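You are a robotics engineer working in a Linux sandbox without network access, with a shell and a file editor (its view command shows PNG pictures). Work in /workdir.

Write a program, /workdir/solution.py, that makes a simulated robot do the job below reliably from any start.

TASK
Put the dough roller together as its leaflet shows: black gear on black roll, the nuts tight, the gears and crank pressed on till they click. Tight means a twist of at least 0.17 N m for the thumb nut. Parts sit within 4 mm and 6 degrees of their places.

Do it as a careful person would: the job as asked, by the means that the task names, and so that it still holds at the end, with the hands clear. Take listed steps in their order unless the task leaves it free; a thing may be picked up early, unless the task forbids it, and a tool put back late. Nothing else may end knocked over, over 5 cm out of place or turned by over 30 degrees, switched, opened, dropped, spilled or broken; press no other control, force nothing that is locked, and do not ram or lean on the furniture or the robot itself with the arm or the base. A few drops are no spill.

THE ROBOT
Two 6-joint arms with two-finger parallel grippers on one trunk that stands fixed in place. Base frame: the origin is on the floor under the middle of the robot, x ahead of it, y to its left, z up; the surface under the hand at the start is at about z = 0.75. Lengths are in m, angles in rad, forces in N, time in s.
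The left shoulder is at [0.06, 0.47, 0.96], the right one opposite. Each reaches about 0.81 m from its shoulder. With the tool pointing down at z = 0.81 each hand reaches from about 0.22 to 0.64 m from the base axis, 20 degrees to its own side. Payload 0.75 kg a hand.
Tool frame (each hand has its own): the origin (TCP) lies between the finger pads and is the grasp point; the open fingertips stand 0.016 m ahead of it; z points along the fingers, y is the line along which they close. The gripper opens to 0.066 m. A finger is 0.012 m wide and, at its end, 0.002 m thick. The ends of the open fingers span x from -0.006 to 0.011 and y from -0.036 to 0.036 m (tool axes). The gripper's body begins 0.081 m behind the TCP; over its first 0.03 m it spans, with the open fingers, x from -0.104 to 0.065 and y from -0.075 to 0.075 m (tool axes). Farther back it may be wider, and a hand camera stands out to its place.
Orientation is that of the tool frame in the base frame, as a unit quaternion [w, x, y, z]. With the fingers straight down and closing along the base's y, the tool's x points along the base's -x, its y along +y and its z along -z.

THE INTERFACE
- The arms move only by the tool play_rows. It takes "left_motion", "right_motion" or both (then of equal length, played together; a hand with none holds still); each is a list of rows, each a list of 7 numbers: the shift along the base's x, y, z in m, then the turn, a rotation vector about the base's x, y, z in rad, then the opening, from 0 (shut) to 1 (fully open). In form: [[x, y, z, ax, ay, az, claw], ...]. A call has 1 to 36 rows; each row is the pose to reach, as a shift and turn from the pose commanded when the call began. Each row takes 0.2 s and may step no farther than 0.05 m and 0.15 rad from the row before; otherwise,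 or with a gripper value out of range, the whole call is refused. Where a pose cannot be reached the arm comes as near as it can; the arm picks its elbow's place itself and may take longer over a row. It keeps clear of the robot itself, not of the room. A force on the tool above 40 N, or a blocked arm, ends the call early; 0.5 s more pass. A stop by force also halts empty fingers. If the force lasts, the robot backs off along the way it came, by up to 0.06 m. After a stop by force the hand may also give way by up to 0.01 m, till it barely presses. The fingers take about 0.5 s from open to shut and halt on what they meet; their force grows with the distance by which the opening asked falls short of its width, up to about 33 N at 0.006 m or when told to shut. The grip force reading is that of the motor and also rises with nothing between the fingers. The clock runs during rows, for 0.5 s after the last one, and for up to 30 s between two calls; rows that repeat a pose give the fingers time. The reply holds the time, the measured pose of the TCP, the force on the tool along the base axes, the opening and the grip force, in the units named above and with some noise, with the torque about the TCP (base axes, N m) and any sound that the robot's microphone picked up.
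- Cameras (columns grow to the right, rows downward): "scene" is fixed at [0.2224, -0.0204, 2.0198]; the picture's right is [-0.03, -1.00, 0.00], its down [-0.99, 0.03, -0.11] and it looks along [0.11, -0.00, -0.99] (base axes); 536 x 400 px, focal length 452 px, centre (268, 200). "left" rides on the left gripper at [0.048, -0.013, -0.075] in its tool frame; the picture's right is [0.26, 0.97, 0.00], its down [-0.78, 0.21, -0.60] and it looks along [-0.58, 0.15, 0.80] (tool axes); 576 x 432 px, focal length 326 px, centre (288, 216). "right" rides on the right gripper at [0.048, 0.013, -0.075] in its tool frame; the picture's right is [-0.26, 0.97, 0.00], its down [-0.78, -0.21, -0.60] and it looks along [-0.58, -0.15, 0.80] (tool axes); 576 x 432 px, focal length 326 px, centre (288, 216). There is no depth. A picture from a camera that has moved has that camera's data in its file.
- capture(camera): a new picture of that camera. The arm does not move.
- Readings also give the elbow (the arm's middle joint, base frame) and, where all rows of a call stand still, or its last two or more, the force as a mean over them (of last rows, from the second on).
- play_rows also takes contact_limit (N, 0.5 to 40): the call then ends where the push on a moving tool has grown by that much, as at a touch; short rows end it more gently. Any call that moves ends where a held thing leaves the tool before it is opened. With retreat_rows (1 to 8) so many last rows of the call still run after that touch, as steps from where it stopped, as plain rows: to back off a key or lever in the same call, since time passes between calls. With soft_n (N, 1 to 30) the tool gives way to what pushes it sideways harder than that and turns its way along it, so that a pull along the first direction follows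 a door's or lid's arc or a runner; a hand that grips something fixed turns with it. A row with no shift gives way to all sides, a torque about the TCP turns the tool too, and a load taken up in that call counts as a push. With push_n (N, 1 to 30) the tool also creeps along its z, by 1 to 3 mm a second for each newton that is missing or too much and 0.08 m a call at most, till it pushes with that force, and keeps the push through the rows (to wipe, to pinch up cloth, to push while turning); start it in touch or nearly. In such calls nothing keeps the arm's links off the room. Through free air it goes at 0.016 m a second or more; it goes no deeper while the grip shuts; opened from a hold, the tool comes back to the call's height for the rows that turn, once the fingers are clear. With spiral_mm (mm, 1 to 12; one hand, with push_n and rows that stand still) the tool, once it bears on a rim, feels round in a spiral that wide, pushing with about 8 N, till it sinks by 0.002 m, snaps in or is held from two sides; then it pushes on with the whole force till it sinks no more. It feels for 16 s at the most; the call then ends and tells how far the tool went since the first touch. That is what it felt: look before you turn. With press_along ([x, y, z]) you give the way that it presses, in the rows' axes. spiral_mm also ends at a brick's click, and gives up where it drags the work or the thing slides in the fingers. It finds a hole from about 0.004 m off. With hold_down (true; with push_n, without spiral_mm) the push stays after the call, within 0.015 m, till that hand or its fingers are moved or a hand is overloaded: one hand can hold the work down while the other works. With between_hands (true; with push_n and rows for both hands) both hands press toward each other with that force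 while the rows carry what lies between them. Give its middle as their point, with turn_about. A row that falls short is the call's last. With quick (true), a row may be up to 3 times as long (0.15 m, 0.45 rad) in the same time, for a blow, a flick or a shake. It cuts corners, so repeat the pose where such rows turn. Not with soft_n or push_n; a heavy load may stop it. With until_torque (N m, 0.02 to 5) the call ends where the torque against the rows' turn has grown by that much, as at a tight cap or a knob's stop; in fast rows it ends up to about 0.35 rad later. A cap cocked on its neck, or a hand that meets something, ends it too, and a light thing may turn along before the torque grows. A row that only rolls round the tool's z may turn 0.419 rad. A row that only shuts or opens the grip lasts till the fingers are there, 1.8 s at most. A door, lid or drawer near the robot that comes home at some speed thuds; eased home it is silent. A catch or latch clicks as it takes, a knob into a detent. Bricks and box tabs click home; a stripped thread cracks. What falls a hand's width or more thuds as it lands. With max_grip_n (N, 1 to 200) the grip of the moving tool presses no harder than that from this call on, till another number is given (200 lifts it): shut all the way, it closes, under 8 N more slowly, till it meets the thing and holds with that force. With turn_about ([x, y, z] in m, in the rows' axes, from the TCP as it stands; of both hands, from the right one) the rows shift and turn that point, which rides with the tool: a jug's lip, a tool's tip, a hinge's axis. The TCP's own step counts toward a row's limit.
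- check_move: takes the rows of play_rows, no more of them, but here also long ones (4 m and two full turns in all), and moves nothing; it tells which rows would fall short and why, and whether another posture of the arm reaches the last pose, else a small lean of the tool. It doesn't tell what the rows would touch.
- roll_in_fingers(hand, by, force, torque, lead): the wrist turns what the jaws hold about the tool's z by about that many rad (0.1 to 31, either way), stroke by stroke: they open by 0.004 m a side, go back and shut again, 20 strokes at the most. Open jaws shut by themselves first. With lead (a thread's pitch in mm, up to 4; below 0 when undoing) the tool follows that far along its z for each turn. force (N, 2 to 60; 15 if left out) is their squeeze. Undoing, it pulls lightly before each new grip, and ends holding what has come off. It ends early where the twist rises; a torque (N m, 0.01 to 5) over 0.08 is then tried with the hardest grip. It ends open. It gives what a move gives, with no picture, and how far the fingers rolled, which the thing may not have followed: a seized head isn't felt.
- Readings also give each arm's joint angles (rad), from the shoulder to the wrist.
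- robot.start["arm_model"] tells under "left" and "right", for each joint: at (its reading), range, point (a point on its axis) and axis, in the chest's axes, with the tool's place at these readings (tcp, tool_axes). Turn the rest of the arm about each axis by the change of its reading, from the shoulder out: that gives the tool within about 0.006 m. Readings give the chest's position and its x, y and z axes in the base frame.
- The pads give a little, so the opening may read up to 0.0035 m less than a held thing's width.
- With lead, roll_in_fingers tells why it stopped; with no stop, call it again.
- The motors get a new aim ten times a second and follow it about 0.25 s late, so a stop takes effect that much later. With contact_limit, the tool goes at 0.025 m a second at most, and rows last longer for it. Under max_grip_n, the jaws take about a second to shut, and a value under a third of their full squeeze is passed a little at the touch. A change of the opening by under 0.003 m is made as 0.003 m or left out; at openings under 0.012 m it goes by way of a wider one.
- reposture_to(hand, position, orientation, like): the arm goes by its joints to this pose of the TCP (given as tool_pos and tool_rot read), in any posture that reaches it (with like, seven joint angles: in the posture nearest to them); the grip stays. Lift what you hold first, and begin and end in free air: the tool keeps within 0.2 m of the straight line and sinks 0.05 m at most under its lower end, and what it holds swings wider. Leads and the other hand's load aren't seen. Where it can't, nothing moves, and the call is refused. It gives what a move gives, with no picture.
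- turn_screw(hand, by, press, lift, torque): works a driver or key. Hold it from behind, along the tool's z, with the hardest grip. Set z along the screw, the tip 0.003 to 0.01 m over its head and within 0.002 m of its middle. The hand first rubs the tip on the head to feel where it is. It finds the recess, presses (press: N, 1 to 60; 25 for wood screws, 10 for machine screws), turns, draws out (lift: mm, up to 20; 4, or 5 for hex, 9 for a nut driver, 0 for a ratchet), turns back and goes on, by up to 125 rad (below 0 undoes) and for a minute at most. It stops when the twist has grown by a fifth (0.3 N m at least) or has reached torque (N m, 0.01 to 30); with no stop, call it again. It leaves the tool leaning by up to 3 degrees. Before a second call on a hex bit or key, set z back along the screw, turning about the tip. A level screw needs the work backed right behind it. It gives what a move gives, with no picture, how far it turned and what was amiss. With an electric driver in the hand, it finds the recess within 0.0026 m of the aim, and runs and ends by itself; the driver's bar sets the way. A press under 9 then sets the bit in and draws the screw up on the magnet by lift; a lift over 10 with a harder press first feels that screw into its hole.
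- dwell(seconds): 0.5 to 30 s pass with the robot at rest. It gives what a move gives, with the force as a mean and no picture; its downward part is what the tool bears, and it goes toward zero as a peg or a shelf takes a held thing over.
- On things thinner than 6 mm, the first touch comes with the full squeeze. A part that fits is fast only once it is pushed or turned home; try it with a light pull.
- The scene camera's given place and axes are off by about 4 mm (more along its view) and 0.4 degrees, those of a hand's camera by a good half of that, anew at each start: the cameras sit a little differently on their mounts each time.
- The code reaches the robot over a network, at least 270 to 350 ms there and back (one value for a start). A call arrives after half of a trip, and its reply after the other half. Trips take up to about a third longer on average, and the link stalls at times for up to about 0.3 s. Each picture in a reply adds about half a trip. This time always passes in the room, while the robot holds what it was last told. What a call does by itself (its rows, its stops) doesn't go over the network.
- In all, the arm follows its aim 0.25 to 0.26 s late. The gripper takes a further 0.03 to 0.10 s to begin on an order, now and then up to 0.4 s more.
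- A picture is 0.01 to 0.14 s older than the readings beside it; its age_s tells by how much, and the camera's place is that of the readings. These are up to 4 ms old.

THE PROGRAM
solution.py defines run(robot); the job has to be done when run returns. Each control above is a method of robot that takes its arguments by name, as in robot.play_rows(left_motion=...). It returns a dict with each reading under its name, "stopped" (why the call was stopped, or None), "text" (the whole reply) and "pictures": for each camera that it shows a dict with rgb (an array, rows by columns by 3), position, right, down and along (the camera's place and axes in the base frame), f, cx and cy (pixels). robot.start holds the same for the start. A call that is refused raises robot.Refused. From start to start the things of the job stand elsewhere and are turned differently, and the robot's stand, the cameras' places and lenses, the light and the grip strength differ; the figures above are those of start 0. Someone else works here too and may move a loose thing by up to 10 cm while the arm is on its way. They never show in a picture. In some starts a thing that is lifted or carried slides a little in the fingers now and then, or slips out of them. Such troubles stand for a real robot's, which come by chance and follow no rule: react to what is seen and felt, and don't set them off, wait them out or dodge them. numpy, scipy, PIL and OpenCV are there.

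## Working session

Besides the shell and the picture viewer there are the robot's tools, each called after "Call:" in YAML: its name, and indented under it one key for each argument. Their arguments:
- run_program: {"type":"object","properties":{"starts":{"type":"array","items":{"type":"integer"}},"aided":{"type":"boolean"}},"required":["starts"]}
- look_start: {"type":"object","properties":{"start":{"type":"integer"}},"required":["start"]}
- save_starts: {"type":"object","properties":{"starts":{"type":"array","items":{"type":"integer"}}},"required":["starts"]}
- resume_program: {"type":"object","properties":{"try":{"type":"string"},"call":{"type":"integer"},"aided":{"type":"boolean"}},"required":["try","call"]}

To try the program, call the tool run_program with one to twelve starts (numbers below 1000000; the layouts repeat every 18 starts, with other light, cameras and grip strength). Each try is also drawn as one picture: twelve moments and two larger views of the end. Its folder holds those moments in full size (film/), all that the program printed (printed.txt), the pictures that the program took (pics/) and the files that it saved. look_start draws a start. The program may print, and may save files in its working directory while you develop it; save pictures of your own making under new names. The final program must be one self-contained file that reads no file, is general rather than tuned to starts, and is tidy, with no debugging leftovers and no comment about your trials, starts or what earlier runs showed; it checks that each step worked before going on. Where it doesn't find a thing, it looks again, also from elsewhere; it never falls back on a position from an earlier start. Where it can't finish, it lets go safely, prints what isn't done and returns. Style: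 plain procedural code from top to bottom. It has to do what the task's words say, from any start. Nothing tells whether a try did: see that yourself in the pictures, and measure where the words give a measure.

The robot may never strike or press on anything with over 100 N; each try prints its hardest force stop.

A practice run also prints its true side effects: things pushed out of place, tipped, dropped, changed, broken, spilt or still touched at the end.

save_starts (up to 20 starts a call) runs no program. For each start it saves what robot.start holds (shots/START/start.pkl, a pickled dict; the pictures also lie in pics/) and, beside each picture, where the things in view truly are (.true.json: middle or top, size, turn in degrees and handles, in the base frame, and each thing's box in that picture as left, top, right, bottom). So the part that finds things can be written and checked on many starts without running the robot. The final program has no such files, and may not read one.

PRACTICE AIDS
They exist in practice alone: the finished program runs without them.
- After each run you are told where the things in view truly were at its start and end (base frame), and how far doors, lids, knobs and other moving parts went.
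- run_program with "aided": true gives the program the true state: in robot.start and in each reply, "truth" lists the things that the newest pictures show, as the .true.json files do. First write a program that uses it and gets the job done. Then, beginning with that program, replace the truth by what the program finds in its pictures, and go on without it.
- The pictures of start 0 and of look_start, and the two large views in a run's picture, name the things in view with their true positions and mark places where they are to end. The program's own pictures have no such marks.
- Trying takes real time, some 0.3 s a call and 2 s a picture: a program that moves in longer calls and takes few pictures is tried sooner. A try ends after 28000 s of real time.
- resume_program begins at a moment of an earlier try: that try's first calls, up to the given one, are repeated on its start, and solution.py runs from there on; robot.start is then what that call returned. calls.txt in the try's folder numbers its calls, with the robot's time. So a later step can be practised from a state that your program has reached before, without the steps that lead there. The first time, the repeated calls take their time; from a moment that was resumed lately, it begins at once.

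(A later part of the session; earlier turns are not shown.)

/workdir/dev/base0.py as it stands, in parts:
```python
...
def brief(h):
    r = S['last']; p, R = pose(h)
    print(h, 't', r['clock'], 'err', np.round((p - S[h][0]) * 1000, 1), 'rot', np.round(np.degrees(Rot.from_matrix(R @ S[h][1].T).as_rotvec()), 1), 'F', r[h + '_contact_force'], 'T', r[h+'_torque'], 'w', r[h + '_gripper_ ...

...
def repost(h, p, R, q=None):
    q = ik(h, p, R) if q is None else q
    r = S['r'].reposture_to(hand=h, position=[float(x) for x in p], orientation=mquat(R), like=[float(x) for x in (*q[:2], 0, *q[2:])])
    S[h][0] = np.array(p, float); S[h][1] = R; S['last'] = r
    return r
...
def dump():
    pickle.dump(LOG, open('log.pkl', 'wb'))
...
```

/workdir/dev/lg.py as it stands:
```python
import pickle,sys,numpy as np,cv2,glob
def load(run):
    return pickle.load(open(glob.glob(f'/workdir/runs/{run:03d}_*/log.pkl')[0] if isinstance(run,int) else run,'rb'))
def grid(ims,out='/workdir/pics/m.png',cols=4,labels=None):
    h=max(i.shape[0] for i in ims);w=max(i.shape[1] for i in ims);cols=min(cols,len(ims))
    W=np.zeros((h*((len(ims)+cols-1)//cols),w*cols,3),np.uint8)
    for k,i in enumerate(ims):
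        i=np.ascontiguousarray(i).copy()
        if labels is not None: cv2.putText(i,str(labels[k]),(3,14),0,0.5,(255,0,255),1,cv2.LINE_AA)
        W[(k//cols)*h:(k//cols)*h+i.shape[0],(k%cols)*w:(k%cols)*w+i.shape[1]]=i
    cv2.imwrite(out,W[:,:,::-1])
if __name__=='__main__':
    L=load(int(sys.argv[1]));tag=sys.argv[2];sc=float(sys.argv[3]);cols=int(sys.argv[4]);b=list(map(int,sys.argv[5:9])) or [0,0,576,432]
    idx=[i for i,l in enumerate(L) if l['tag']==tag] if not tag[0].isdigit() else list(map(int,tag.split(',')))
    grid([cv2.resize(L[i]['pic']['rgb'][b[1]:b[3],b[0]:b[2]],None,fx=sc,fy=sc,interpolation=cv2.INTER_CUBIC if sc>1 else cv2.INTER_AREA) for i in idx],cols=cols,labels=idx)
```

```bash
cd /workdir
mkdir -p src; cat > src/10_geom.py <<'E'
import numpy as np
import cv2
from scipy.spatial.transform import Rotation

MM = 0.001
EX, EY, EZ = np.eye(3)


# ---------------------------------------------------------------- poses (4 x 4 matrices)

def turn(vector):
    return cv2.Rodrigues(np.array(vector, float))[0]


def turn_vector(R):
    return Rotation.from_matrix(R).as_rotvec()


def pose(p=(0, 0, 0), R=np.eye(3)):
    T = np.eye(4)
    T[:3, :3], T[:3, 3] = R, p
    return T


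def inv(T):
    return pose(-T[:3, :3].T @ T[:3, 3], T[:3, :3].T)


def apply(T, points):
    return np.asarray(points) @ T[:3, :3].T + T[:3, 3]


def shifted(T, shift):
    return pose(T[:3, 3] + shift, T[:3, :3])


def nudged(T, step, about=None):
    """T shifted by step[:3] and turned by step[3:] (base axes) about a point, by default its origin."""
    about = T[:3, 3] if about is None else about
    R = turn(step[3:])
    return pose(about + step[:3] + R @ (T[:3, 3] - about), R @ T[:3, :3])


def difference(A, B):
    """The step that nudges B into A."""
    return np.r_[A[:3, 3] - B[:3, 3], turn_vector(A[:3, :3] @ B[:3, :3].T)]


def norm(v):
    return np.linalg.norm(v, axis=-1)


def unit(v):
    v = np.asarray(v, float)
    return v / np.maximum(norm(v), 1e-12)[..., None]


# ---------------------------------------------------------------- shapes: unions of convex solids, drawn in mm

def prism(axis, outline, start, end, end_outline=None):
    """A convex outline, given in the two other coordinates, drawn out along an axis."""
    ends = (outline, start), (outline if end_outline is None else end_outline, end)
    return np.array([np.insert(np.array(o, float), axis, level, axis=1) for o, level in ends]) * MM


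def box(x0, x1, y0, y1, z0, z1):
    return prism(2, [(x0, y0), (x1, y0), (x1, y1), (x0, y1)], z0, z1)


def circle(radius, centre=(0, 0), sides=24):
    a = (np.arange(sides) + 0.5) * 2 * np.pi / sides
    return np.c_[np.cos(a), np.sin(a)] * radius * (1 + (np.pi / sides) ** 2 / 3) + centre


def rod(axis, radius, start, end, centre=(0, 0), end_radius=None, sides=24):
    return prism(axis, circle(radius, centre, sides), start, end, circle(end_radius or radius, centre, sides))


def sheet(x0, x1, a, b, thickness):
    """A flat sheet along x whose middle line runs from a to b (y, z)."""
    a, b = np.array(a, float), np.array(b, float)
    n = unit([a[1] - b[1], b[0] - a[0]]) * thickness / 2
    return prism(0, [a - n, b - n, b + n, a + n], x0, x1)


def mirrored(solids, *axes):
    for axis in axes:
        solids = solids + [s * (1 - 2 * np.eye(3)[axis]) for s in solids]
    return solids


def faces_of(solid):
    """Outward planes (normal, offset) of a solid: its sides, then its two ends."""
    A, B = solid
    normals = np.cross(np.roll(A, -1, 0) - A + np.roll(B, -1, 0) - B, B - A)
    ends = [np.cross(E - E.mean(0), np.roll(E, -1, 0) - E.mean(0)).sum(0) for E in solid]
    normals, points = unit(np.vstack([normals * 1e6, np.array(ends) * 1e6])), np.vstack([A, A[0], B[0]])
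    normals *= np.sign(np.sum(normals * (points - solid.mean((0, 1))), 1))[:, None]
    return np.c_[normals, np.sum(normals * points, 1)]


def depth_outside(shape, points):
    """About how far points (in the shape's own axes) lie outside it; negative inside."""
    heights = points @ shape['planes'][:, :3].T - shape['planes'][:, 3]
    return np.maximum.reduceat(heights, shape['starts'], axis=1).min(1)


def make_shape(solids, spacing, holes=(), colours='steel'):
    """Planes, visible edge samples and surface samples of a union of solids.

    holes are (axis, radius, level, centre, facing): round openings that only show as outlines."""
    faces = [faces_of(s) for s in solids]
    colours = [colours] * len(solids) if isinstance(colours, str) else colours
    shape = dict(solids=solids, planes=np.vstack(faces), starts=np.cumsum([0] + [len(f) for f in faces[:-1]]))
    edges, skin = [], []
    for index, (solid, planes) in enumerate(zip(solids, faces)):
        n, corners = solid.shape[1], solid.reshape(-1, 3)
        for i in range(n):
            j = (i + 1) % n
            for a, b, f, g in ((i, j, i, n), (n + i, n + j, i, n + 1), (j, n + j, i, j)):
                length = norm(corners[b] - corners[a]) / (spacing * MM)
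                count = int(length + (i * 0.618) % 1)
                for t in (np.arange(count) + 0.5) / max(count, 1):
                    edges.append(np.r_[corners[a] + t * (corners[b] - corners[a]), unit(corners[b] - corners[a]),
                                       planes[f, :3], planes[g, :3], index, a, b, t])
            skin += [np.r_[p, planes[i, :3], index] for p in spread(corners[[i, j, n + j, n + i]], spacing)]
        for end in (0, 1):
            skin += [np.r_[p, planes[n + end, :3], index] for p in spread(solid[end], spacing)]
    edges, skin = np.array(edges), np.array(skin)
    u = edges[:, 6:9]
    v = np.cross(edges[:, 3:6], u)
    around = [edges[:, :3] + 0.3 * MM * (np.cos(a) * u + np.sin(a) * v) for a in (np.arange(24) + 0.3) * np.pi / 12]
    filled = np.sum([depth_outside(shape, p) < 0 for p in around], 0)
    smooth = np.sum(edges[:, 6:9] * edges[:, 9:12], 1) > 0.85
    keep = np.where(smooth, filled <= 12, (filled != 12) & (filled < 23))
    edges = np.c_[edges, np.where(smooth, 0, np.where(filled < 12, 1, 2))][keep]
    for axis, radius, level, centre, facing in holes:
        rim = rod(axis, radius, level, level, centre, sides=max(10, int(9 * radius / spacing)))[0]
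        for p, t in zip(rim, unit(np.roll(rim, -1, 0) - np.roll(rim, 1, 0))):
            edges = np.vstack([edges, np.r_[p, t, np.tile(np.eye(3)[axis] * facing, 2), -1, 0, 0, 0, 1]])
    skin = skin[depth_outside(shape, skin[:, :3] + 0.2 * MM * skin[:, 3:6]) > 0]
    corners = np.vstack([s.reshape(-1, 3) for s in solids])
    shape.update(edge=edges[:, :3], tangent=edges[:, 3:6], sides=edges[:, 6:12].reshape(-1, 2, 3), kind=edges[:, 16],
                 source=edges[:, 12:16], skin=skin[:, :3], normal=skin[:, 3:6], corners=corners,
                 colour=np.array(colours)[skin[:, 6].astype(int)], middle=(corners.min(0) + corners.max(0)) / 2)
    shape['radius'] = norm(corners - shape['middle']).max()
    return shape


def spread(polygon, spacing):
    """Evenly spread points in a convex polygon."""
    a, b, c = polygon[0], polygon[1:-1], polygon[2:]
    areas = np.cumsum(norm(np.cross(b - a, c - a))) / 2
    count = int(areas[-1] / (1.5 * spacing * MM) ** 2 + (polygon.sum() * 7919) % 1)
    k = np.arange(count) + 0.5
    share = k / max(count, 1) * areas[-1]
    which = np.searchsorted(areas, share)
    before = np.r_[0, areas][which]
    r, s = np.sqrt((k * 0.618034) % 1)[:, None], ((share - before) / (areas[which] - before + 1e-15))[:, None]
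    return a + r * ((1 - s) * b[which] + s * c[which] - a)


def hidden(shape, points, eye):
    """Whether the shape stands between each point and the eye (all in the shape's own axes)."""
    normals = shape['planes'][:, :3].T.astype(np.float32)
    rays = (eye - points).astype(np.float32) @ normals
    room = shape['planes'][:, 3].astype(np.float32) - 0.2 * MM - points.astype(np.float32) @ normals
    t = room / np.where(np.abs(rays) < 1e-9, 1e-9, rays)
    enter = np.maximum.reduceat(np.where(rays < -1e-9, t, 0), shape['starts'], axis=1)
    leave = np.minimum.reduceat(np.where(rays >= -1e-9, t, 1), shape['starts'], axis=1)
    return (np.maximum(enter, 0) < np.minimum(leave, 1)).any(1)


def visible_edges(shape, eye):
    """Indices of the edge samples seen from the eye, and which of them lie on an outline."""
    facing = np.einsum('nkj,nj->nk', shape['sides'], unit(eye - shape['edge'])) > 0
    outline = (facing[:, 0] != facing[:, 1]) & (shape['kind'] < 2)
    index = np.flatnonzero(outline | ((shape['kind'] > 0) & facing.any(1)))
    index = index[~hidden(shape, shape['edge'][index], eye)]
    return index, outline[index]
E
cat > dev/mfit.py <<'E'
# dev tool: fit parametric models + per-view poses to pictures
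import sys; sys.path.insert(0,'/workdir/dev')
exec(open('/workdir/src/10_geom.py').read())
from lg import *
np.set_printoptions(precision=2,suppress=True,linewidth=160)
def ortho(M):
    u,_,vt=np.linalg.svd(M);return u@vt
def mkview(l):
    p=l['pic'];v=dict(rgb=p['rgb'],f=p['f'],c=np.array([p['cx'],p['cy']])-0.5,cam=l['cam'],l=l)
    v['T']=pose(p['position'],ortho(np.array([p['right'],p['down'],p['along']]).T))
    v['img']=cv2.GaussianBlur(np.sqrt(p['rgb'].astype(np.float32)+8)*16,(0,0),0.7)
    m=np.zeros(p['rgb'].shape[:2],np.uint8)
    if l['cam']!='scene' and l['read'][l['cam']+'_gripper_width']>0.06:
        for poly in ([(0,135),(192,116),(193,160),(35,432),(0,432)],[(398,170),(576,270),(576,432),(425,432),(380,200)]):
            poly=np.array(poly)
            if l['cam']=='right': poly[:,0]=576-poly[:,0]
            cv2.fillPoly(m,[poly],1)
        m=cv2.dilate(m,np.ones((17,17),np.uint8))
    v['mask']=m
    return v
def proj(v,Pc): return Pc[...,:2]/np.maximum(Pc[...,2:],1e-3)*v['f']+v['c']
def samples(v,sh,M):
    # M: object in camera
    idx,out=visible_edges(sh,inv(M)[:3,3])
    Pc=apply(M,sh['edge'][idx]);uv=proj(v,Pc)
    t=unit(proj(v,Pc+sh['tangent'][idx]@M[:3,:3].T*1e-4)-uv);n=np.c_[-t[:,1],t[:,0]]
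    H,W=v['mask'].shape
    ok=(uv[:,0]>3)&(uv[:,0]<W-4)&(uv[:,1]>3)&(uv[:,1]<H-4)&(Pc[:,2]>0.02)
    ok[ok]=v['mask'][uv[ok,1].astype(int),uv[ok,0].astype(int)]==0
    return idx[ok],Pc[ok],uv[ok],t[ok],n[ok]
def profile(v,uv,t,n,R):
    s=np.arange(-R-1,R+1.01,0.5)
    acc=0
    for k in (-2,-1,0,1,2):
        g=(uv[:,None]+n[:,None]*s[None,:,None]+t[:,None]*k).astype(np.float32)
        acc=acc+cv2.remap(v['img'],g[...,0],g[...,1],cv2.INTER_LINEAR,borderMode=cv2.BORDER_REPLICATE)
    g=norm(acc[:,2:]-acc[:,:-2])/5/1.73
    return s[1:-1],g
def match(v,uv,t,n,R):
    s,g=profile(v,uv,t,n,R)
    pk=(g[:,1:-1]>=g[:,2:])&(g[:,1:-1]>g[:,:-2])
    w=np.where(pk,g[:,1:-1]**2/(g[:,1:-1]**2+3**2),0)
    k=np.argmax(w*np.exp(-0.5*(s[1:-1]/(R*0.6))**2),1);i=np.arange(len(k))
    a,b,c=g[i,k],g[i,k+1],g[i,k+2]
    d=s[k+1]+0.5*np.clip(0.5*(a-c)/np.minimum(a-2*b+c,-1e-6),-1,1)
    return d,w[i,k]
def jac(v,Pc,n,about):
    a=np.c_[n,-np.sum(n*Pc[:,:2],1)/Pc[:,2]]*(v['f']/Pc[:,2:])
    return a,np.c_[a,np.cross(Pc-about,a)]
def coarse(v,sh,M,rng=45,rolls=(-5,-2.5,0,2.5,5),scales=(0.97,1,1.03)):
    gx=cv2.Sobel(v['img'],-1,1,0)/8;gy=cv2.Sobel(v['img'],-1,0,1)/8
    maps=[]
    for a in np.arange(8)*np.pi/8:
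        g=norm(gx*np.cos(a)+gy*np.sin(a))/1.73;o=norm(-gx*np.sin(a)+gy*np.cos(a))/1.73
        g=np.maximum(g-1.5*o,0);g=g*g/(g*g+9)*(v['mask']==0)
        g=cv2.GaussianBlur(cv2.dilate(g.astype('f4'),np.ones((3,3))),(0,0),1.5)
        maps.append(np.pad(g-cv2.blur(g,(25,25))*0.7,rng+1))
    best=(-1e9,)
    o=apply(M,sh['middle'])
    for r in rolls:
      for s in scales:
        M2=nudged(M,np.r_[o*(s-1),unit(o)*np.radians(r)],o)
        idx,Pc,uv,t,n=samples(v,sh,M2)
        if len(idx)<10: return M
        b=np.round(np.arctan2(n[:,1],n[:,0])/(np.pi/8)).astype(int)%8
        acc=0
        for (x,y),k in list(zip(np.round(uv).astype(int)+1,b))[::max(1,len(b)//400)]:
            acc=acc+maps[k][y:y+2*rng+1,x:x+2*rng+1]
        acc=acc/len(b[::max(1,len(b)//400)])
        y,x=np.unravel_index(acc.argmax(),acc.shape)
        if acc.max()>best[0]: best=(acc.max(),M2,x-rng,y-rng)
    _,M2,dx,dy=best
    u=proj(v,o);a=unit(np.r_[(u-v['c'])/v['f'],1]);b=unit(np.r_[(u+[dx,dy]-v['c'])/v['f'],1])
    return nudged(M2,np.r_[0,0,0,np.cross(a,b)],np.zeros(3))
def refine(v,sh,M,Rs=(8,6,5,4,3,2,2),sig=(0.01,0.05)):
    M0=M.copy();P=np.diag([sig[0]**-2]*3+[sig[1]**-2]*3)
    for R in Rs:
        idx,Pc,uv,t,n=samples(v,sh,M)
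        if len(idx)<10: return M,0
        d,w=match(v,uv,t,n,R);a,J=jac(v,Pc,n,M[:3,3]);x=np.zeros(6)
        for k in range(5):
            ww=w/(1+((d-J@x)/(R*(0.5 if k<2 else 0.25)))**2)**2*0.2
            x=np.linalg.solve((J.T*ww)@J+P,(J.T*ww)@d-P@difference(M,M0))
        M=nudged(M,x)
    return M,np.mean(w*np.exp(-0.5*(d/0.7)**2))
def fitparams(views,Ms,build,par,free,Rs=(5,4,3,2,2),sig=(0.01,0.05),ps=1.5):
    par=dict(par);Ms=[m.copy() for m in Ms];M0=[m.copy() for m in Ms];p0=np.array([par[k] for k in free],float)
    for R in Rs:
        sol,holes,sp=build(par);sh=make_shape(sol,sp,holes)
        def pos(sol,holes):
            out=sh['edge'].copy()
            for i,s in enumerate(sol):
                m=sh['source'][:,0]==i;c=s.reshape(-1,3);q=sh['source'][m]
                out[m]=c[q[:,1].astype(int)]*(1-q[:,3:])+c[q[:,2].astype(int)]*q[:,3:]
            if len(holes): out[sh['source'][:,0]<0]=np.vstack([rod(h[0],h[1],h[2],h[2],h[3],sides=max(10,int(9*h0[1]/sp)))[0] for h,h0 in zip(holes,holes0)])
            return out
        holes0=holes
        D=np.stack([(pos(*build({**par,k:par[k]+0.01})[:2])-sh['edge'])/0.01 for k in free],-1)
        rows=[]
        for v,M in zip(views,Ms):
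            idx,Pc,uv,t,n=samples(v,sh,M);d,w=match(v,uv,t,n,R);a,J=jac(v,Pc,n,M[:3,3])
            rows.append((np.c_[np.einsum('nj,njk->nk',a@M[:3,:3],D[idx]),J],d,w))
        K=len(free);x=np.zeros(K+6*len(views))
        pr=np.r_[[ps**-2]*K,([sig[0]**-2]*3+[sig[1]**-2]*3)*len(views)]
        e=np.r_[np.array([par[k] for k in free])-p0,np.concatenate([difference(a,b) for a,b in zip(Ms,M0)])]
        for it in range(5):
            H=np.diag(pr);g=-pr*e
            for i,(J,d,w) in enumerate(rows):
                ix=np.r_[np.arange(K),K+6*i+np.arange(6)]
                ww=w/(1+((d-J@x[ix])/(R*(0.5 if it<2 else 0.3)))**2)**2*0.3
                H[np.ix_(ix,ix)]+=(J.T*ww)@J;g[ix]+=(J.T*ww)@d
            x=np.linalg.solve(H,g)
        for k,dx in zip(free,x): par[k]+=dx
        Ms=[nudged(M,x[K+6*i:K+6*i+6]) for i,M in enumerate(Ms)]
    sd=np.sqrt(np.diag(np.linalg.inv(H)))[:K]
    print(' '.join(f'{k}={par[k]:.2f}({s:.2f})' for k,s in zip(free,sd)))
    return par,Ms
def overlay(v,items,sc=2,size=None,centre=None,col=(255,0,255)):
    if centre is None: centre=proj(v,apply(items[0][1],items[0][0]['middle']))
    size=size or (576,432)
    o=np.array(centre)-np.array(size)/2
    A=np.array([[sc,0,-o[0]*sc],[0,sc,-o[1]*sc]])
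    im=cv2.warpAffine(v['rgb'],A,(int(size[0]*sc),int(size[1]*sc)),flags=cv2.INTER_CUBIC)
    im=(255*(im/255.)**0.75).astype(np.uint8)
    for sh,M in items:
        idx,Pc,uv,t,n=samples(v,sh,M)
        for p in (uv-o)*sc: cv2.circle(im,tuple(int(x) for x in np.round(p*16)),12,col,-1,cv2.LINE_AA,4)
    return im
def tri(obs):
    A=np.zeros((3,3));b=np.zeros(3)
    for v,M,u in obs:
        C=inv(M);d=unit(C[:3,:3]@np.r_[(np.array(u)-v['c'])/v['f'],1]);Q=np.eye(3)-np.outer(d,d);A+=Q;b+=Q@C[:3,3]
    return np.linalg.solve(A,b)*1000
def ortho_view(v,M,axis,level,lo,hi,sc=8,step=5):
    # rectify the picture on an axis-aligned plane of the object, with a mm grid
    a=np.arange(lo[0],hi[0],1/sc);b=np.arange(hi[1],lo[1],-1/sc)
    G=np.stack(np.meshgrid(a,b),-1);P=np.insert(G,axis,level,axis=2)*MM
    uv=proj(v,apply(M,P)).astype('f4');im=cv2.remap(v['rgb'],uv[...,0],uv[...,1],cv2.INTER_CUBIC)
    im=(255*(im/255.)**0.65).astype(np.uint8)
    for x in np.arange(np.ceil(lo[0]/step)*step,hi[0],step):
        for y in np.arange(np.ceil(lo[1]/step)*step,hi[1],step): cv2.circle(im,(int((x-lo[0])*sc),int((hi[1]-y)*sc)),1,(255,0,255),-1)
        if x%(2*step)==0: cv2.putText(im,f'{x:.0f}',(int((x-lo[0])*sc)-8,im.shape[0]-3),0,0.4,(255,255,0),1,cv2.LINE_AA)
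    for y in np.arange(np.ceil(lo[1]/step)*step,hi[1],step):
        if y%(2*step)==0: cv2.putText(im,f'{y:.0f}',(1,int((hi[1]-y)*sc)+4),0,0.4,(255,255,0),1,cv2.LINE_AA)
    return im
E
cat > dev/f1.py <<'E'
exec(open('/workdir/dev/mfit.py').read())
L=load(5)[1:]+[l for l in load(6) if l['tag']=='cheek']
V=[mkview(l) for l in L]
par=dict(bx=125,by=75,bz=8,c0=62,c1=78,cy=55,nz=68,ny=29,pz=94,sx=70,sy=45,sr=3,sz=114)
def build(p):
    g=type('P',(),p)
    s=[box(-g.bx,g.bx,-g.by,g.by,0,g.bz)]+mirrored([box(g.c0,g.c1,-g.cy,g.cy,g.bz,g.nz)],0)+mirrored([box(g.c0,g.c1,g.ny,g.cy,g.nz,g.pz),rod(2,g.sr,g.pz,g.sz,(g.sx,g.sy))],0,1)
    return s,[],3
sh=make_shape(build(par)[0],3)
W=pose([0.452,0.04,0.75],turn(EZ*np.radians(-89)))
Ms=[]
for v in V:
    M=coarse(v,sh,inv(v['T'])@W);M,s=refine(v,sh,M);Ms.append(M);print(round(s,2),end=' ')
par,Ms=fitparams(V,Ms,build,par,[k for k in par if k not in('bx',)],Rs=(8,6,5,4,3,2,2),ps=3)
sh=make_shape(build(par)[0],3)
pickle.dump((par,Ms),open('dev/f1.pkl','wb'))
ix=[0,4,9,13,17,22]
grid([overlay(V[i],[(sh,Ms[i])],1.3,(440,380),(288,216)) for i in ix],cols=3,labels=ix)
E
time python3 dev/f1.py
```

```text
0.51 0.55 0.46 0.53 0.57 0.5 0.48 0.46 0.5 0.5 0.51 0.52 0.66 0.54 0.45 0.55 0.49 0.29 0.43 0.39 0.52 0.51 0.4 0.39 0.35 0.49 0.44 0.54 0.51 0.47 0.45 0.49 0.44 by=74.81(0.05) bz=8.94(0.28) c0=62.19(0.05) c1=78.03(0.05) cy=54.92(0.04) nz=63.69(0.29) ny=30.23(0.05) pz=89.74(0.29) sx=70.49(0.08) sy=44.31(0.06) sr=2.47(0.04) sz=111.47(0.32)
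real	0m10.641s
user	0m10.894s
sys	0m1.023s
```

View /workdir/pics/m.png

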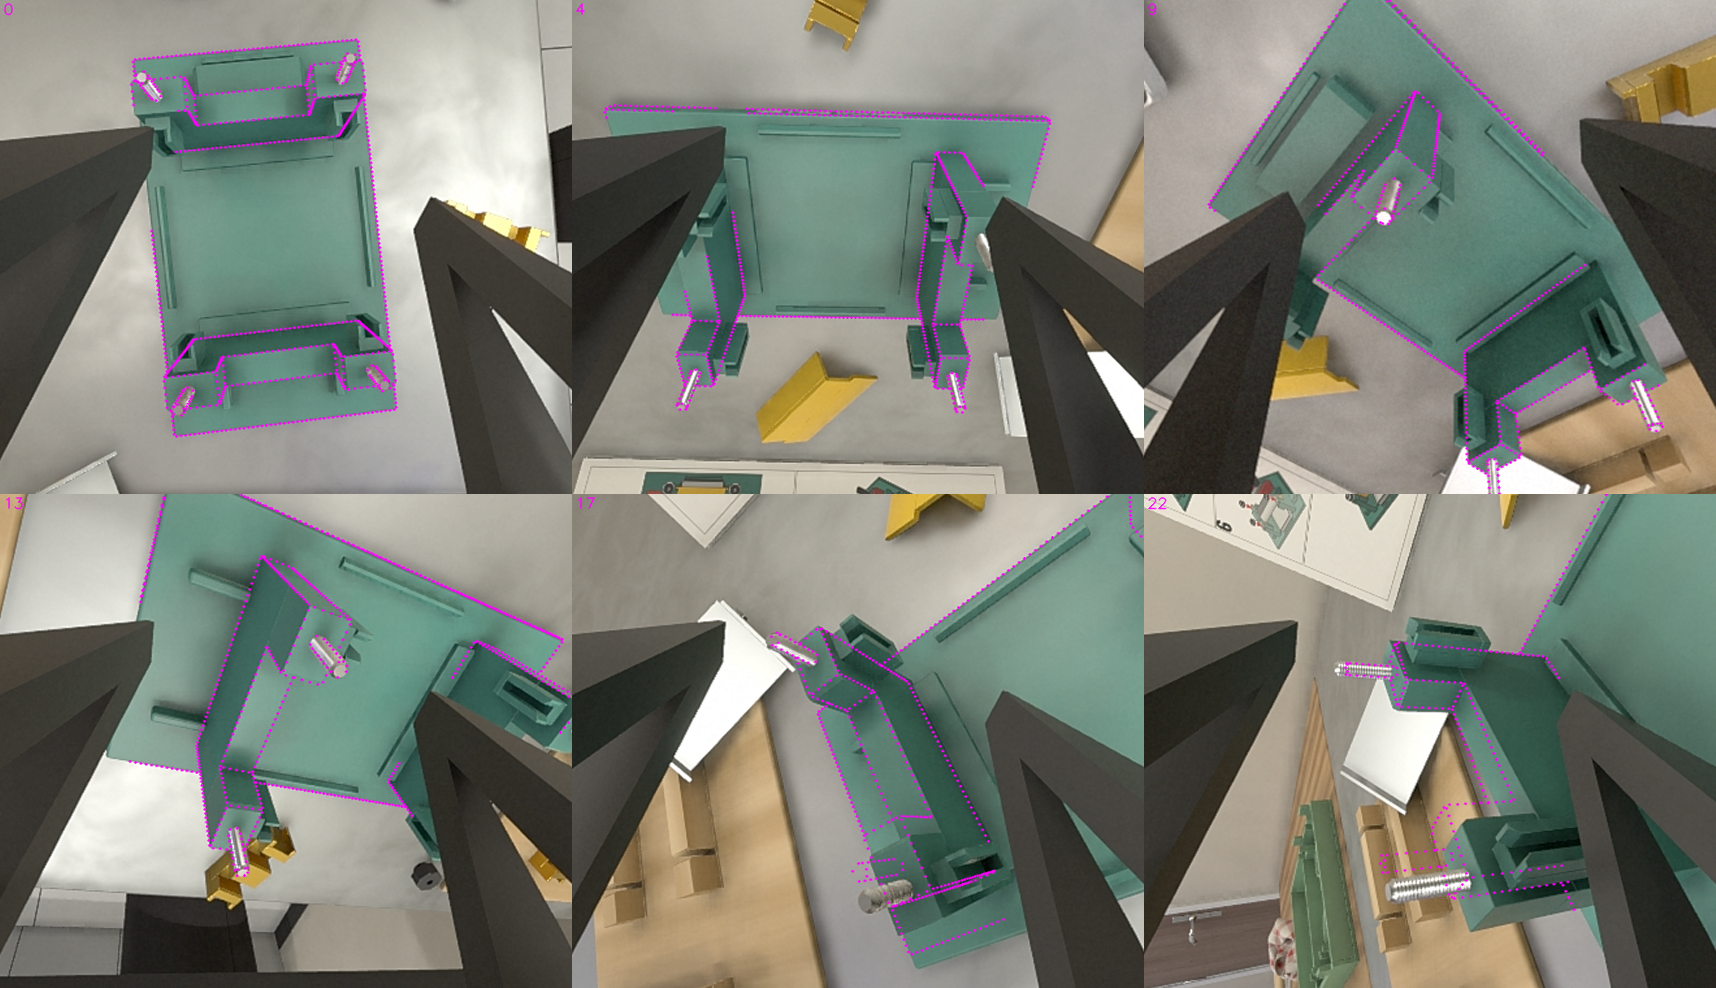

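```bash
cd /workdir; cat > dev/f2.py <<'E'
exec(open('/workdir/dev/mfit.py').read())
L=load(5)[1:]+[l for l in load(6) if l['tag']=='cheek']
V=[mkview(l) for l in L]
par,Ms=pickle.load(open('dev/f1.pkl','rb'))
W=pose([0.452,0.04,0.751],turn(EZ*np.radians(-89)))
for i,(v,M) in enumerate(zip(V,Ms)):
    d=difference(W@inv(M),v['T']);q=v['l']['read'][v['cam']+'_joint angles']
    if i<14 or 22<i<26: print(i,v['cam'],d[:3]*1000,np.degrees(d[3:]),np.array(q[:2]+q[3:]))
ims=[ortho_view(V[6],Ms[6],2,10,(-127,-77),(127,77),3.4,10),ortho_view(V[0],Ms[0],2,10,(-127,-77),(127,77),3.4,10),
 ortho_view(V[18],Ms[18],0,-52,(-60,0),(60,118),4.4,5),ortho_view(V[31],Ms[31],0,78,(-60,0),(60,118),4.4,5)]
grid(ims,cols=2)
E
python3 dev/f2.py
```

```text
0 left [2.82 2.35 1.59] [-0.58  0.29 -3.19] [0.68 0.57 1.23 0.59 1.05 1.74]
1 left [ 6.2   0.68 -1.02] [-0.02  0.32 -2.96] [0.54 0.57 1.35 0.59 0.8  2.95]
2 left [5.49 6.82 0.21] [ 0.65  2.46 -2.61] [ 0.72  0.59  1.16 -0.07  1.36 -1.11]
3 left [4.19 8.03 1.73] [ 0.52  2.64 -2.56] [ 0.86  0.56  1.27 -0.07  1.39 -0.2 ]
4 left [2.63 7.04 2.46] [ 0.5   2.27 -2.79] [0.95 0.62 1.11 0.04 1.43 0.78]
5 left [ 3.8   4.92 -0.07] [ 1.04  1.78 -2.8 ] [ 1.01  0.8   0.81 -0.04  1.36  1.87]
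6 right [-6.42  5.59 -8.45] [-1.35 -2.36  1.52] [0.84 0.7  1.   0.36 0.91 2.3 ]
7 right [-4.04  3.79 -7.77] [-1.28 -2.17  1.63] [ 1.16  1.02  0.48 -0.36  1.26  2.58]
8 right [ -2.1    0.72 -10.12] [-1.12 -2.05  1.42] [1.02 0.98 0.53 0.07 1.62 0.96]
9 right [ 0.48  1.17 -8.15] [-1.24 -1.93  1.71] [ 0.93  0.83  0.8   0.01  1.59 -0.04]
10 right [ 0.93  4.19 -5.59] [-1.39 -1.91  1.53] [ 0.83  0.9   0.61 -0.06  1.64 -1.02]
11 right [-1.19  6.94 -4.57] [-1.46 -1.98  1.31] [ 0.75  1.    0.45  0.06  1.39 -2.26]
12 left [ 9.03  6.96 -0.83] [ 2.62  1.79 -0.66] [ 0.96  0.56  1.4  -0.72  1.04 -1.79]
13 left [ 6.37  4.09 -2.9 ] [ 0.65  1.67 -2.66] [ 0.65  0.56  1.32  0.07  1.   -2.33]
23 right [-3.78  8.17 -4.55] [-1.43 -1.89  2.56] [ 0.98  0.61  1.33 -0.57  0.75 -2.37]
24 right [-4.58  6.56 -5.47] [-1.57 -1.48  2.83] [ 1.14  0.74  1.29 -1.03  0.9  -2.52]
25 right [-0.69 -4.88  3.05] [ 2.35 -1.35  2.91] [ 1.24  0.9   1.09 -1.2   1.45 -1.02]
```

View /workdir/pics/m.png

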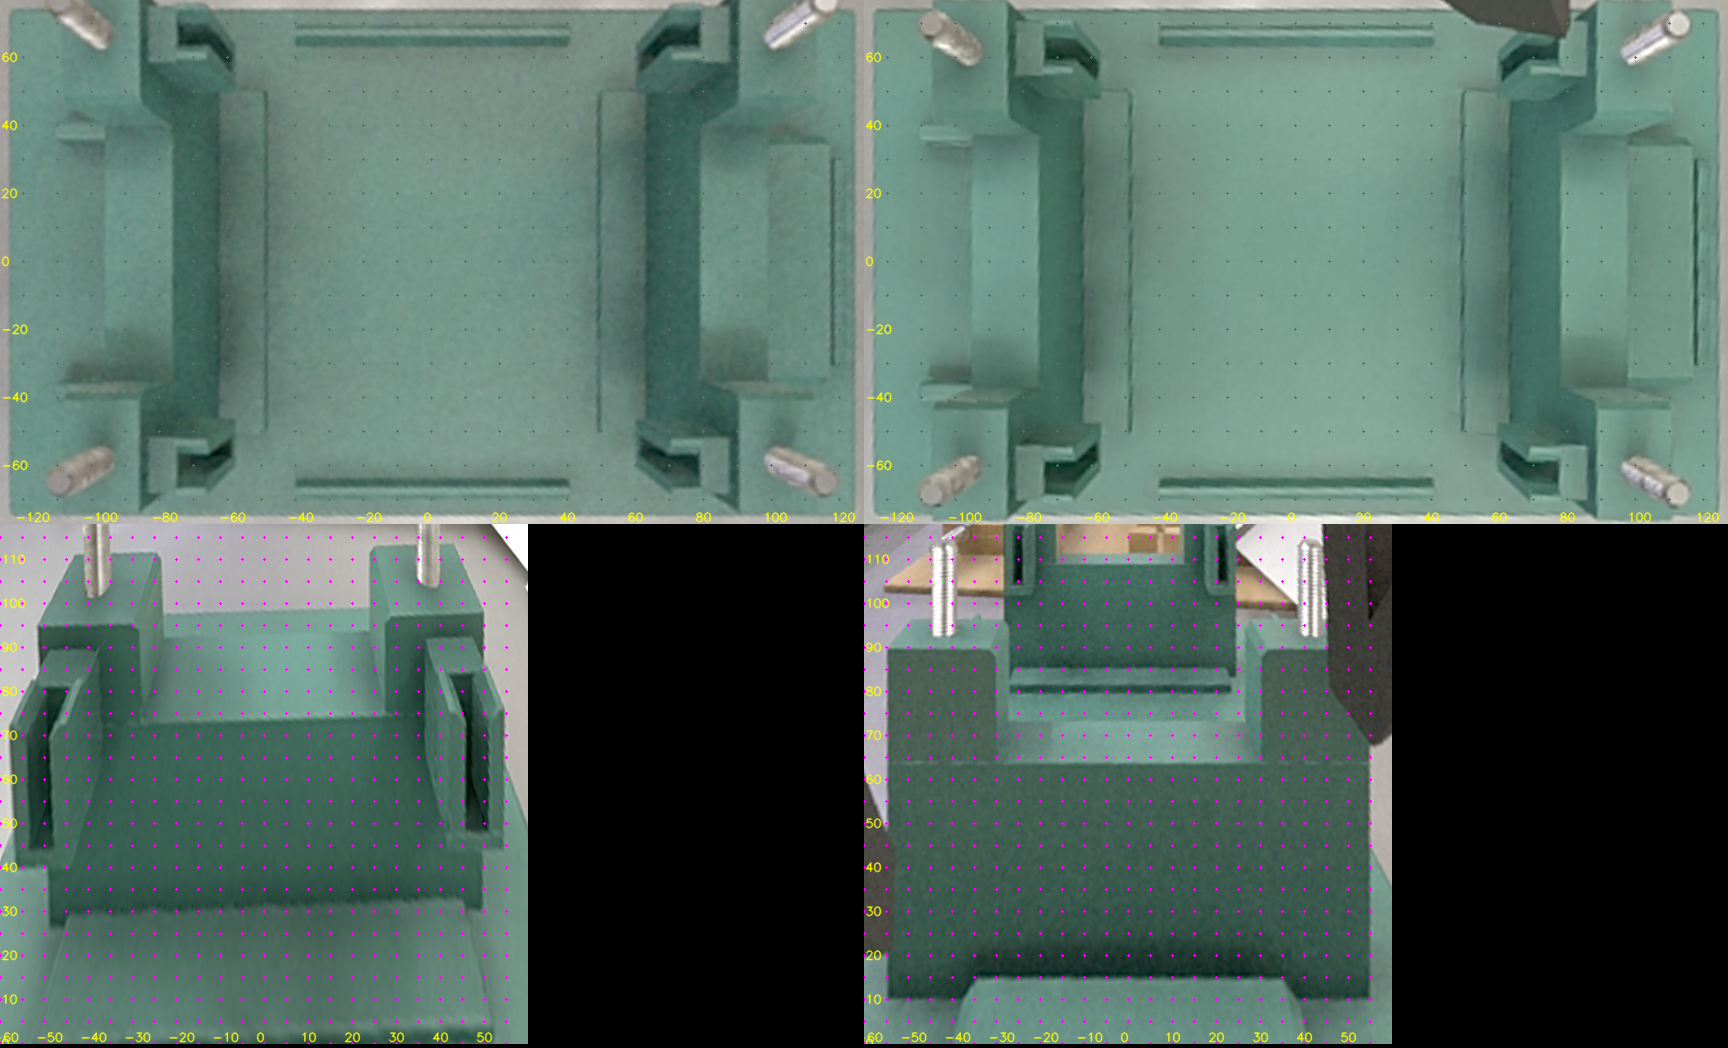

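```bash
cd /workdir; cat > dev/kin.py <<'E'
from scipy.optimize import least_squares
SIDE={'left':-1.,'right':1.}
def chain(h,q):
    s=SIDE[h];p=np.array([0.06,-0.47*s,0.96]);R=np.eye(3);P=[];A=[]
    for a,ax,off in zip(q,(s*EZ,EY,EY,s*EZ,EY,s*EZ),([0,0,0],[0.0595,0,0.3],[0,0,0.2],[0,0,0.1],[0,0,0.1048],[0,0,0.095])):
        P.append(p);A.append(R@ax);R=R@turn(ax*a);p=p+R@off
    return pose(p,R),np.array(P),np.array(A)
def qof(l,h=None):
    q=l['read'][(h or l['cam'])+'_joint angles'];return np.array(q[:2]+q[3:])
def grav(h,q):
    T,P,A=chain(h,q)
    ms=[(1,0.8,P[1]*0.35+P[2]*0.65),(2,0.3,(P[2]+P[3])/2),(3,0.4,(P[3]+P[4])/2),(4,0.1,(P[4]+P[5])/2),(5,0.6,apply(T,[-0.01,0,-0.11]))]
    return np.array([sum(A[j]@np.cross(c-P[j],[0,0,-9.81*m]) for k,m,c in ms if k>=j) for j in range(6)])
def truecam(l,x,Tc):
    h=l['cam'];q=qof(l);g=grav(h,q)
    dq=x[:6]+x[6:12]*g+x[18:24]*np.tanh(g/0.05)
    T0=chain(h,q)[0];T1=chain(h,q+dq)[0]
    return T1@inv(T0)@Tc@pose(x[12:15],turn(x[15:18]))
KSIG=np.r_[[0.03]*6,[0.003,0.003,0.005,0.03,0.03,0.03],[0.002]*3,[0.004]*3,[0.005]*6]
def fitkin(V,Ms,W,loss=1.0,ksig=KSIG):
    n=len(ksig)
    def res(x):
        Wn=nudged(W,x[2*n:]);out=[]
        for v,M in zip(V,Ms):
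            k=0 if v['cam']=='left' else n
            P=inv(truecam(v['l'],x[k:k+n],v['T']))@Wn;o=apply(inv(M),[0,0,0.13])
            out.append(np.r_[(apply(P,o)-apply(M,o))/0.0005,turn_vector(P[:3,:3]@M[:3,:3].T)/0.003])
        return np.array(out)
    def f(x):
        r=res(x);r=r/np.sqrt(1+(r**2).mean(1,keepdims=True)/4)
        return np.r_[r.ravel(),x[:2*n]/np.tile(ksig,2),x[2*n:]/[0.0005,0.0005,0.0005,1e-4,1e-4,0.005]]
    r=least_squares(f,np.zeros(2*n+6),x_scale=0.01,max_nfev=15)
    return r.x[:n],r.x[n:2*n],nudged(W,r.x[2*n:]),res(r.x)
E
cat > dev/f3.py <<'E'
exec(open('/workdir/dev/mfit.py').read());exec(open('/workdir/dev/kin.py').read())
L=load(5)[1:]+[l for l in load(6) if l['tag']=='cheek']
V=[mkview(l) for l in L]
_,Ms=pickle.load(open('dev/f1.pkl','rb'))
W=pose([0.452,0.04,0.75],turn(EZ*np.radians(-89)))
par=dict(bx=125,by=75,bz=10,c0=62,c1=78,cy=55,nz=64,ny=30.3,pz=90,sx=70,sy=44,sr=3,sz=114,ch=2,
 ry0=63,ry1=67,rx=40,rz=14,qx0=48,qx1=52,qy=50,qz=14,lx=105,ly0=33,ly1=37,lz=16,px0=86,px1=110,py=34,pt=20,ex0=116,ex1=119,ey=30,ez=13,
 k0=50,ky0=38,ky1=47,kz0=48,kz1=81,ks0=40.5,ks1=44.5,kx=57,kb=51)
def build(p):
    g=type('P',(),p)
    s=[box(-g.bx,g.bx,-g.by,g.by,0,g.bz),box(g.px0,g.px1,-g.py,g.py,g.bz,g.pt),box(g.ex0,g.ex1,-g.ey,g.ey,g.bz,g.ez)]
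    s+=mirrored([box(g.c0,g.c1,-g.cy,g.cy,g.bz,g.nz),box(g.qx0,g.qx1,-g.qy,g.qy,g.bz,g.qz)],0)
    s+=mirrored([box(-g.rx,g.rx,g.ry0,g.ry1,g.bz,g.rz),box(-g.lx,-g.c1,g.ly0,g.ly1,g.bz,g.lz)],1)
    s+=mirrored([prism(0,[(g.ny,g.nz),(g.cy,g.nz),(g.cy,g.pz),(g.ny+g.ch,g.pz),(g.ny,g.pz-g.ch)],g.c0,g.c1),rod(2,g.sr,g.pz,g.sz,(g.sx,g.sy)),
       box(g.kx,g.c0,g.ky0,g.ky1,g.kz0,g.kz1),box(g.k0,g.kx,g.ky0,g.ks0,g.kz0,g.kz1),box(g.k0,g.kx,g.ks1,g.ky1,g.kz0,g.kz1),box(g.k0,g.kx,g.ks0,g.ks1,g.kz0,g.kb)],0,1)
    return s,[],3
sh=make_shape(build(par)[0],3)
good=list(range(12))
Ms=[refine(v,sh,M)[0] if i<12 else M for i,(v,M) in enumerate(zip(V,Ms))]
xl,xr,W2,r=fitkin([V[i] for i in good],[Ms[i] for i in good],W)
for rep in range(2):
    for i,v in enumerate(V):
        if i<12: continue
        M=inv(truecam(v['l'],xl if v['cam']=='left' else xr,v['T']))@W2
        M=coarse(v,sh,M,20,(-1,0,1),(0.985,1,1.015));Ms[i],s=refine(v,sh,M,sig=(0.003,0.01))
    par,Ms=fitparams(V,Ms,build,par,[k for k in par if k not in('bx','bz')],Rs=(6,5,4,3,2,2),ps=2)
    sh=make_shape(build(par)[0],3)
    xl,xr,W2,r=fitkin(V,Ms,W)
print((xl/KSIG),(xr/KSIG),difference(W2,W)*1000,sep='\n')
print(np.c_[norm(r[:,:3])*0.5,np.degrees(norm(r[:,3:])*0.003)].T)
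pickle.dump((par,Ms,xl,xr,W2),open('dev/f3.pkl','wb'))
ix=[17,18,22,28,30,31]
grid([overlay(V[i],[(sh,Ms[i])],1.5,(380,340),(288,216)) for i in ix],cols=3,labels=ix)
E
time python3 dev/f3.py
```

```text
by=74.71(0.04) c0=62.33(0.04) c1=78.15(0.05) cy=55.06(0.04) nz=64.18(0.09) ny=30.23(0.04) pz=90.19(0.09) sx=70.75(0.08) sy=44.21(0.06) sr=2.23(0.04) sz=112.37(0.17) ch=1.64(0.08) ry0=63.29(0.06) ry1=66.55(0.06) rx=40.24(0.18) rz=11.24(0.13) qx0=49.16(0.07) qx1=49.17(0.07) qy=50.07(0.21) qz=13.90(0.14) lx=107.39(0.29) ly0=34.00(0.16) ly1=37.02(0.15) lz=15.11(0.35) px0=86.75(0.10) px1=111.12(0.09) py=32.49(0.12) pt=23.93(0.19) ex0=116.57(0.11) ex1=118.31(0.12) ey=30.14(0.65) ez=11.24(0.27) k0=49.31(0.05) ky0=40.29(0.05) ky1=48.49(0.07) kz0=54.62(0.13) kz1=84.15(0.12) ks0=40.31(0.07) ks1=43.84(0.07) kx=55.68(0.09) kb=54.59(0.20)
by=74.77(0.04) c0=62.26(0.04) c1=78.05(0.05) cy=54.99(0.04) nz=64.55(0.09) ny=30.19(0.04) pz=90.56(0.09) sx=70.72(0.07) sy=44.11(0.06) sr=2.25(0.04) sz=112.68(0.17) ch=1.61(0.08) ry0=63.79(0.06) ry1=66.48(0.07) rx=39.97(0.23) rz=10.16(0.11) qx0=49.11(0.07) qx1=49.11(0.07) qy=50.05(0.20) qz=14.28(0.13) lx=107.95(0.23) ly0=35.29(0.14) ly1=36.95(0.15) lz=15.61(0.34) px0=86.72(0.10) px1=110.99(0.09) py=32.44(0.11) pt=24.52(0.17) ex0=116.44(0.11) ex1=118.21(0.11) ey=30.00(0.65) ez=12.10(0.26) k0=49.24(0.05) ky0=40.24(0.05) ky1=48.44(0.06) kz0=55.05(0.13) kz1=84.57(0.12) ks0=40.25(0.07) ks1=43.77(0.06) kx=55.58(0.08) kb=55.03(0.19)
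[-0.5   0.18 -0.09  0.63  1.23 -1.8  -0.   -0.17 -0.24  0.03  0.15  0.02 -0.47 -1.19 -0.01  0.63 -0.32  0.14  0.    0.03 -0.01 -0.06 -0.01  0.01]
[ 0.51  0.01  0.34 -1.19 -0.42 -0.72 -0.    0.12 -0.34 -0.07  0.22  0.   -0.59 -0.85  2.1   0.31 -0.82 -0.63 -0.    0.    0.06  0.01 -0.19 -0.07]
[-1.55  1.32 -0.16  0.03 -0.03  9.64]
[[0.54 0.39 0.36 0.24 0.66 1.08 0.34 0.88 0.6  0.25 0.56 0.65 0.21 0.58 0.29 0.35 0.88 0.48 0.59 0.35 0.93 1.79 0.4  0.47 0.26 0.6  0.71 0.21 0.95 0.7  0.38
  0.78 1.07]
 [0.19 0.21 0.25 0.31 0.22 0.23 0.14 0.2  0.24 0.19 0.1  0.11 0.35 0.4  0.29 0.14 0.3  0.32 0.24 0.23 0.24 0.74 0.31 0.08 0.15 0.23 0.3  0.1  0.24 0.2  0.1
  0.16 0.27]]
real	1m4.507s
user	1m27.096s
sys	0m0.478s
```

View /workdir/pics/m.png

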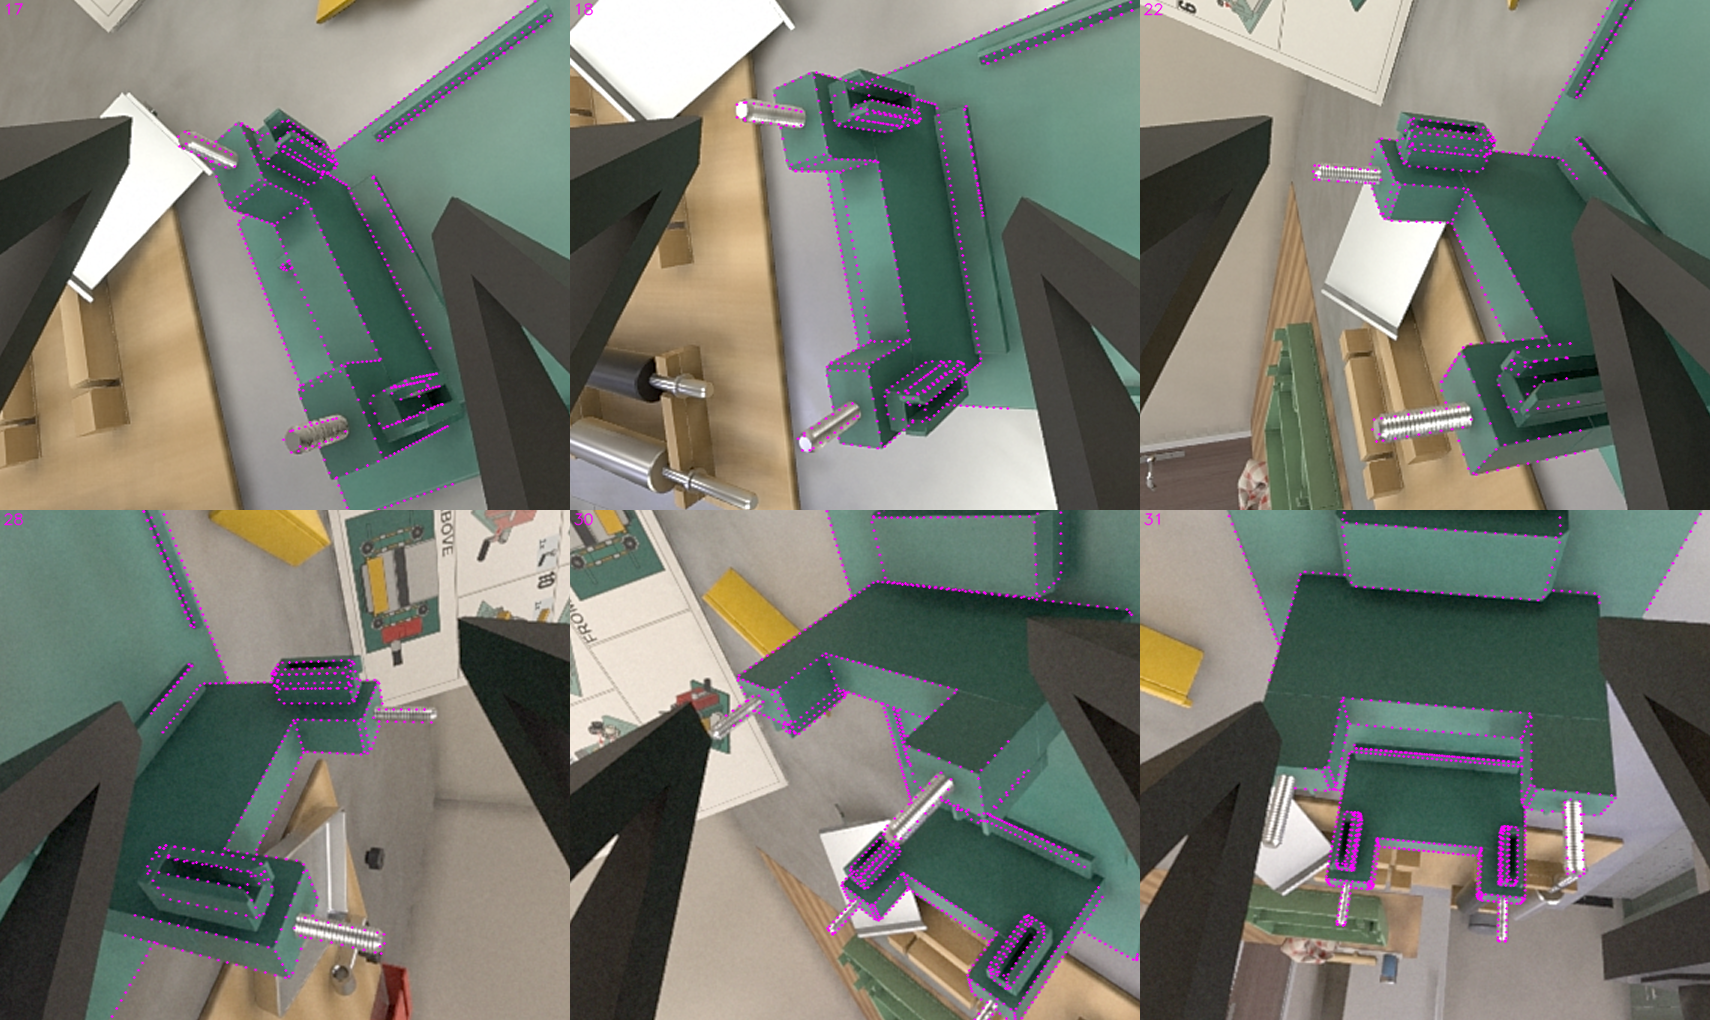

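```bash
cd /workdir
cat > dev/f4.py <<'E'
exec(open('/workdir/dev/mfit.py').read())
L=load(5)[1:]+[l for l in load(6) if l['tag']=='cheek']
V=[mkview(l) for l in L]
par,Ms,xl,xr,W=pickle.load(open('dev/f3.pkl','rb'))
print([np.round(inv(M)[:3,3]*1000).astype(int).tolist() for M in Ms[12:]])
ims=[ortho_view(V[22],Ms[22],0,-49.5,(-62,50),(-28,95),10,2.5),ortho_view(V[18],Ms[18],0,-49.5,(-62,50),(-28,95),10,2.5),ortho_view(V[18],Ms[18],0,-49.5,(28,50),(62,95),10,2.5),
ortho_view(V[28],Ms[28],0,49.5,(-62,50),(-28,95),10,2.5),ortho_view(V[21],Ms[21],1,-49,(-80,50),(-46,95),10,2.5),
ortho_view(V[12],Ms[12],2,85,(-80,22),(-46,67),10,2.5),ortho_view(V[23],Ms[23],2,85,(46,22),(80,67),10,2.5),
ortho_view(V[22],Ms[22],0,-70,(-62,78),(-28,123),10,2.5),ortho_view(V[21],Ms[21],1,-44,(-86,78),(-52,123),10,2.5),ortho_view(V[32],Ms[32],0,70,(28,78),(62,123),10,2.5)]
grid(ims,cols=5)
E
python3 dev/f4.py
```

```text
[[-68, 8, 244], [-131, 77, 220], [-152, 7, 211], [-137, -63, 226], [-68, -86, 228], [-6, -50, 209], [21, 7, 203], [-218, 8, 158], [-172, -101, 161], [-70, -163, 167], [27, -85, 147], [52, -7, 239], [-9, -64, 200], [52, -98, 221], [120, -70, 221], [122, 65, 199], [-41, -99, 139], [58, -171, 161], [161, -111, 156], [208, -4, 152], [161, 99, 150]]
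```

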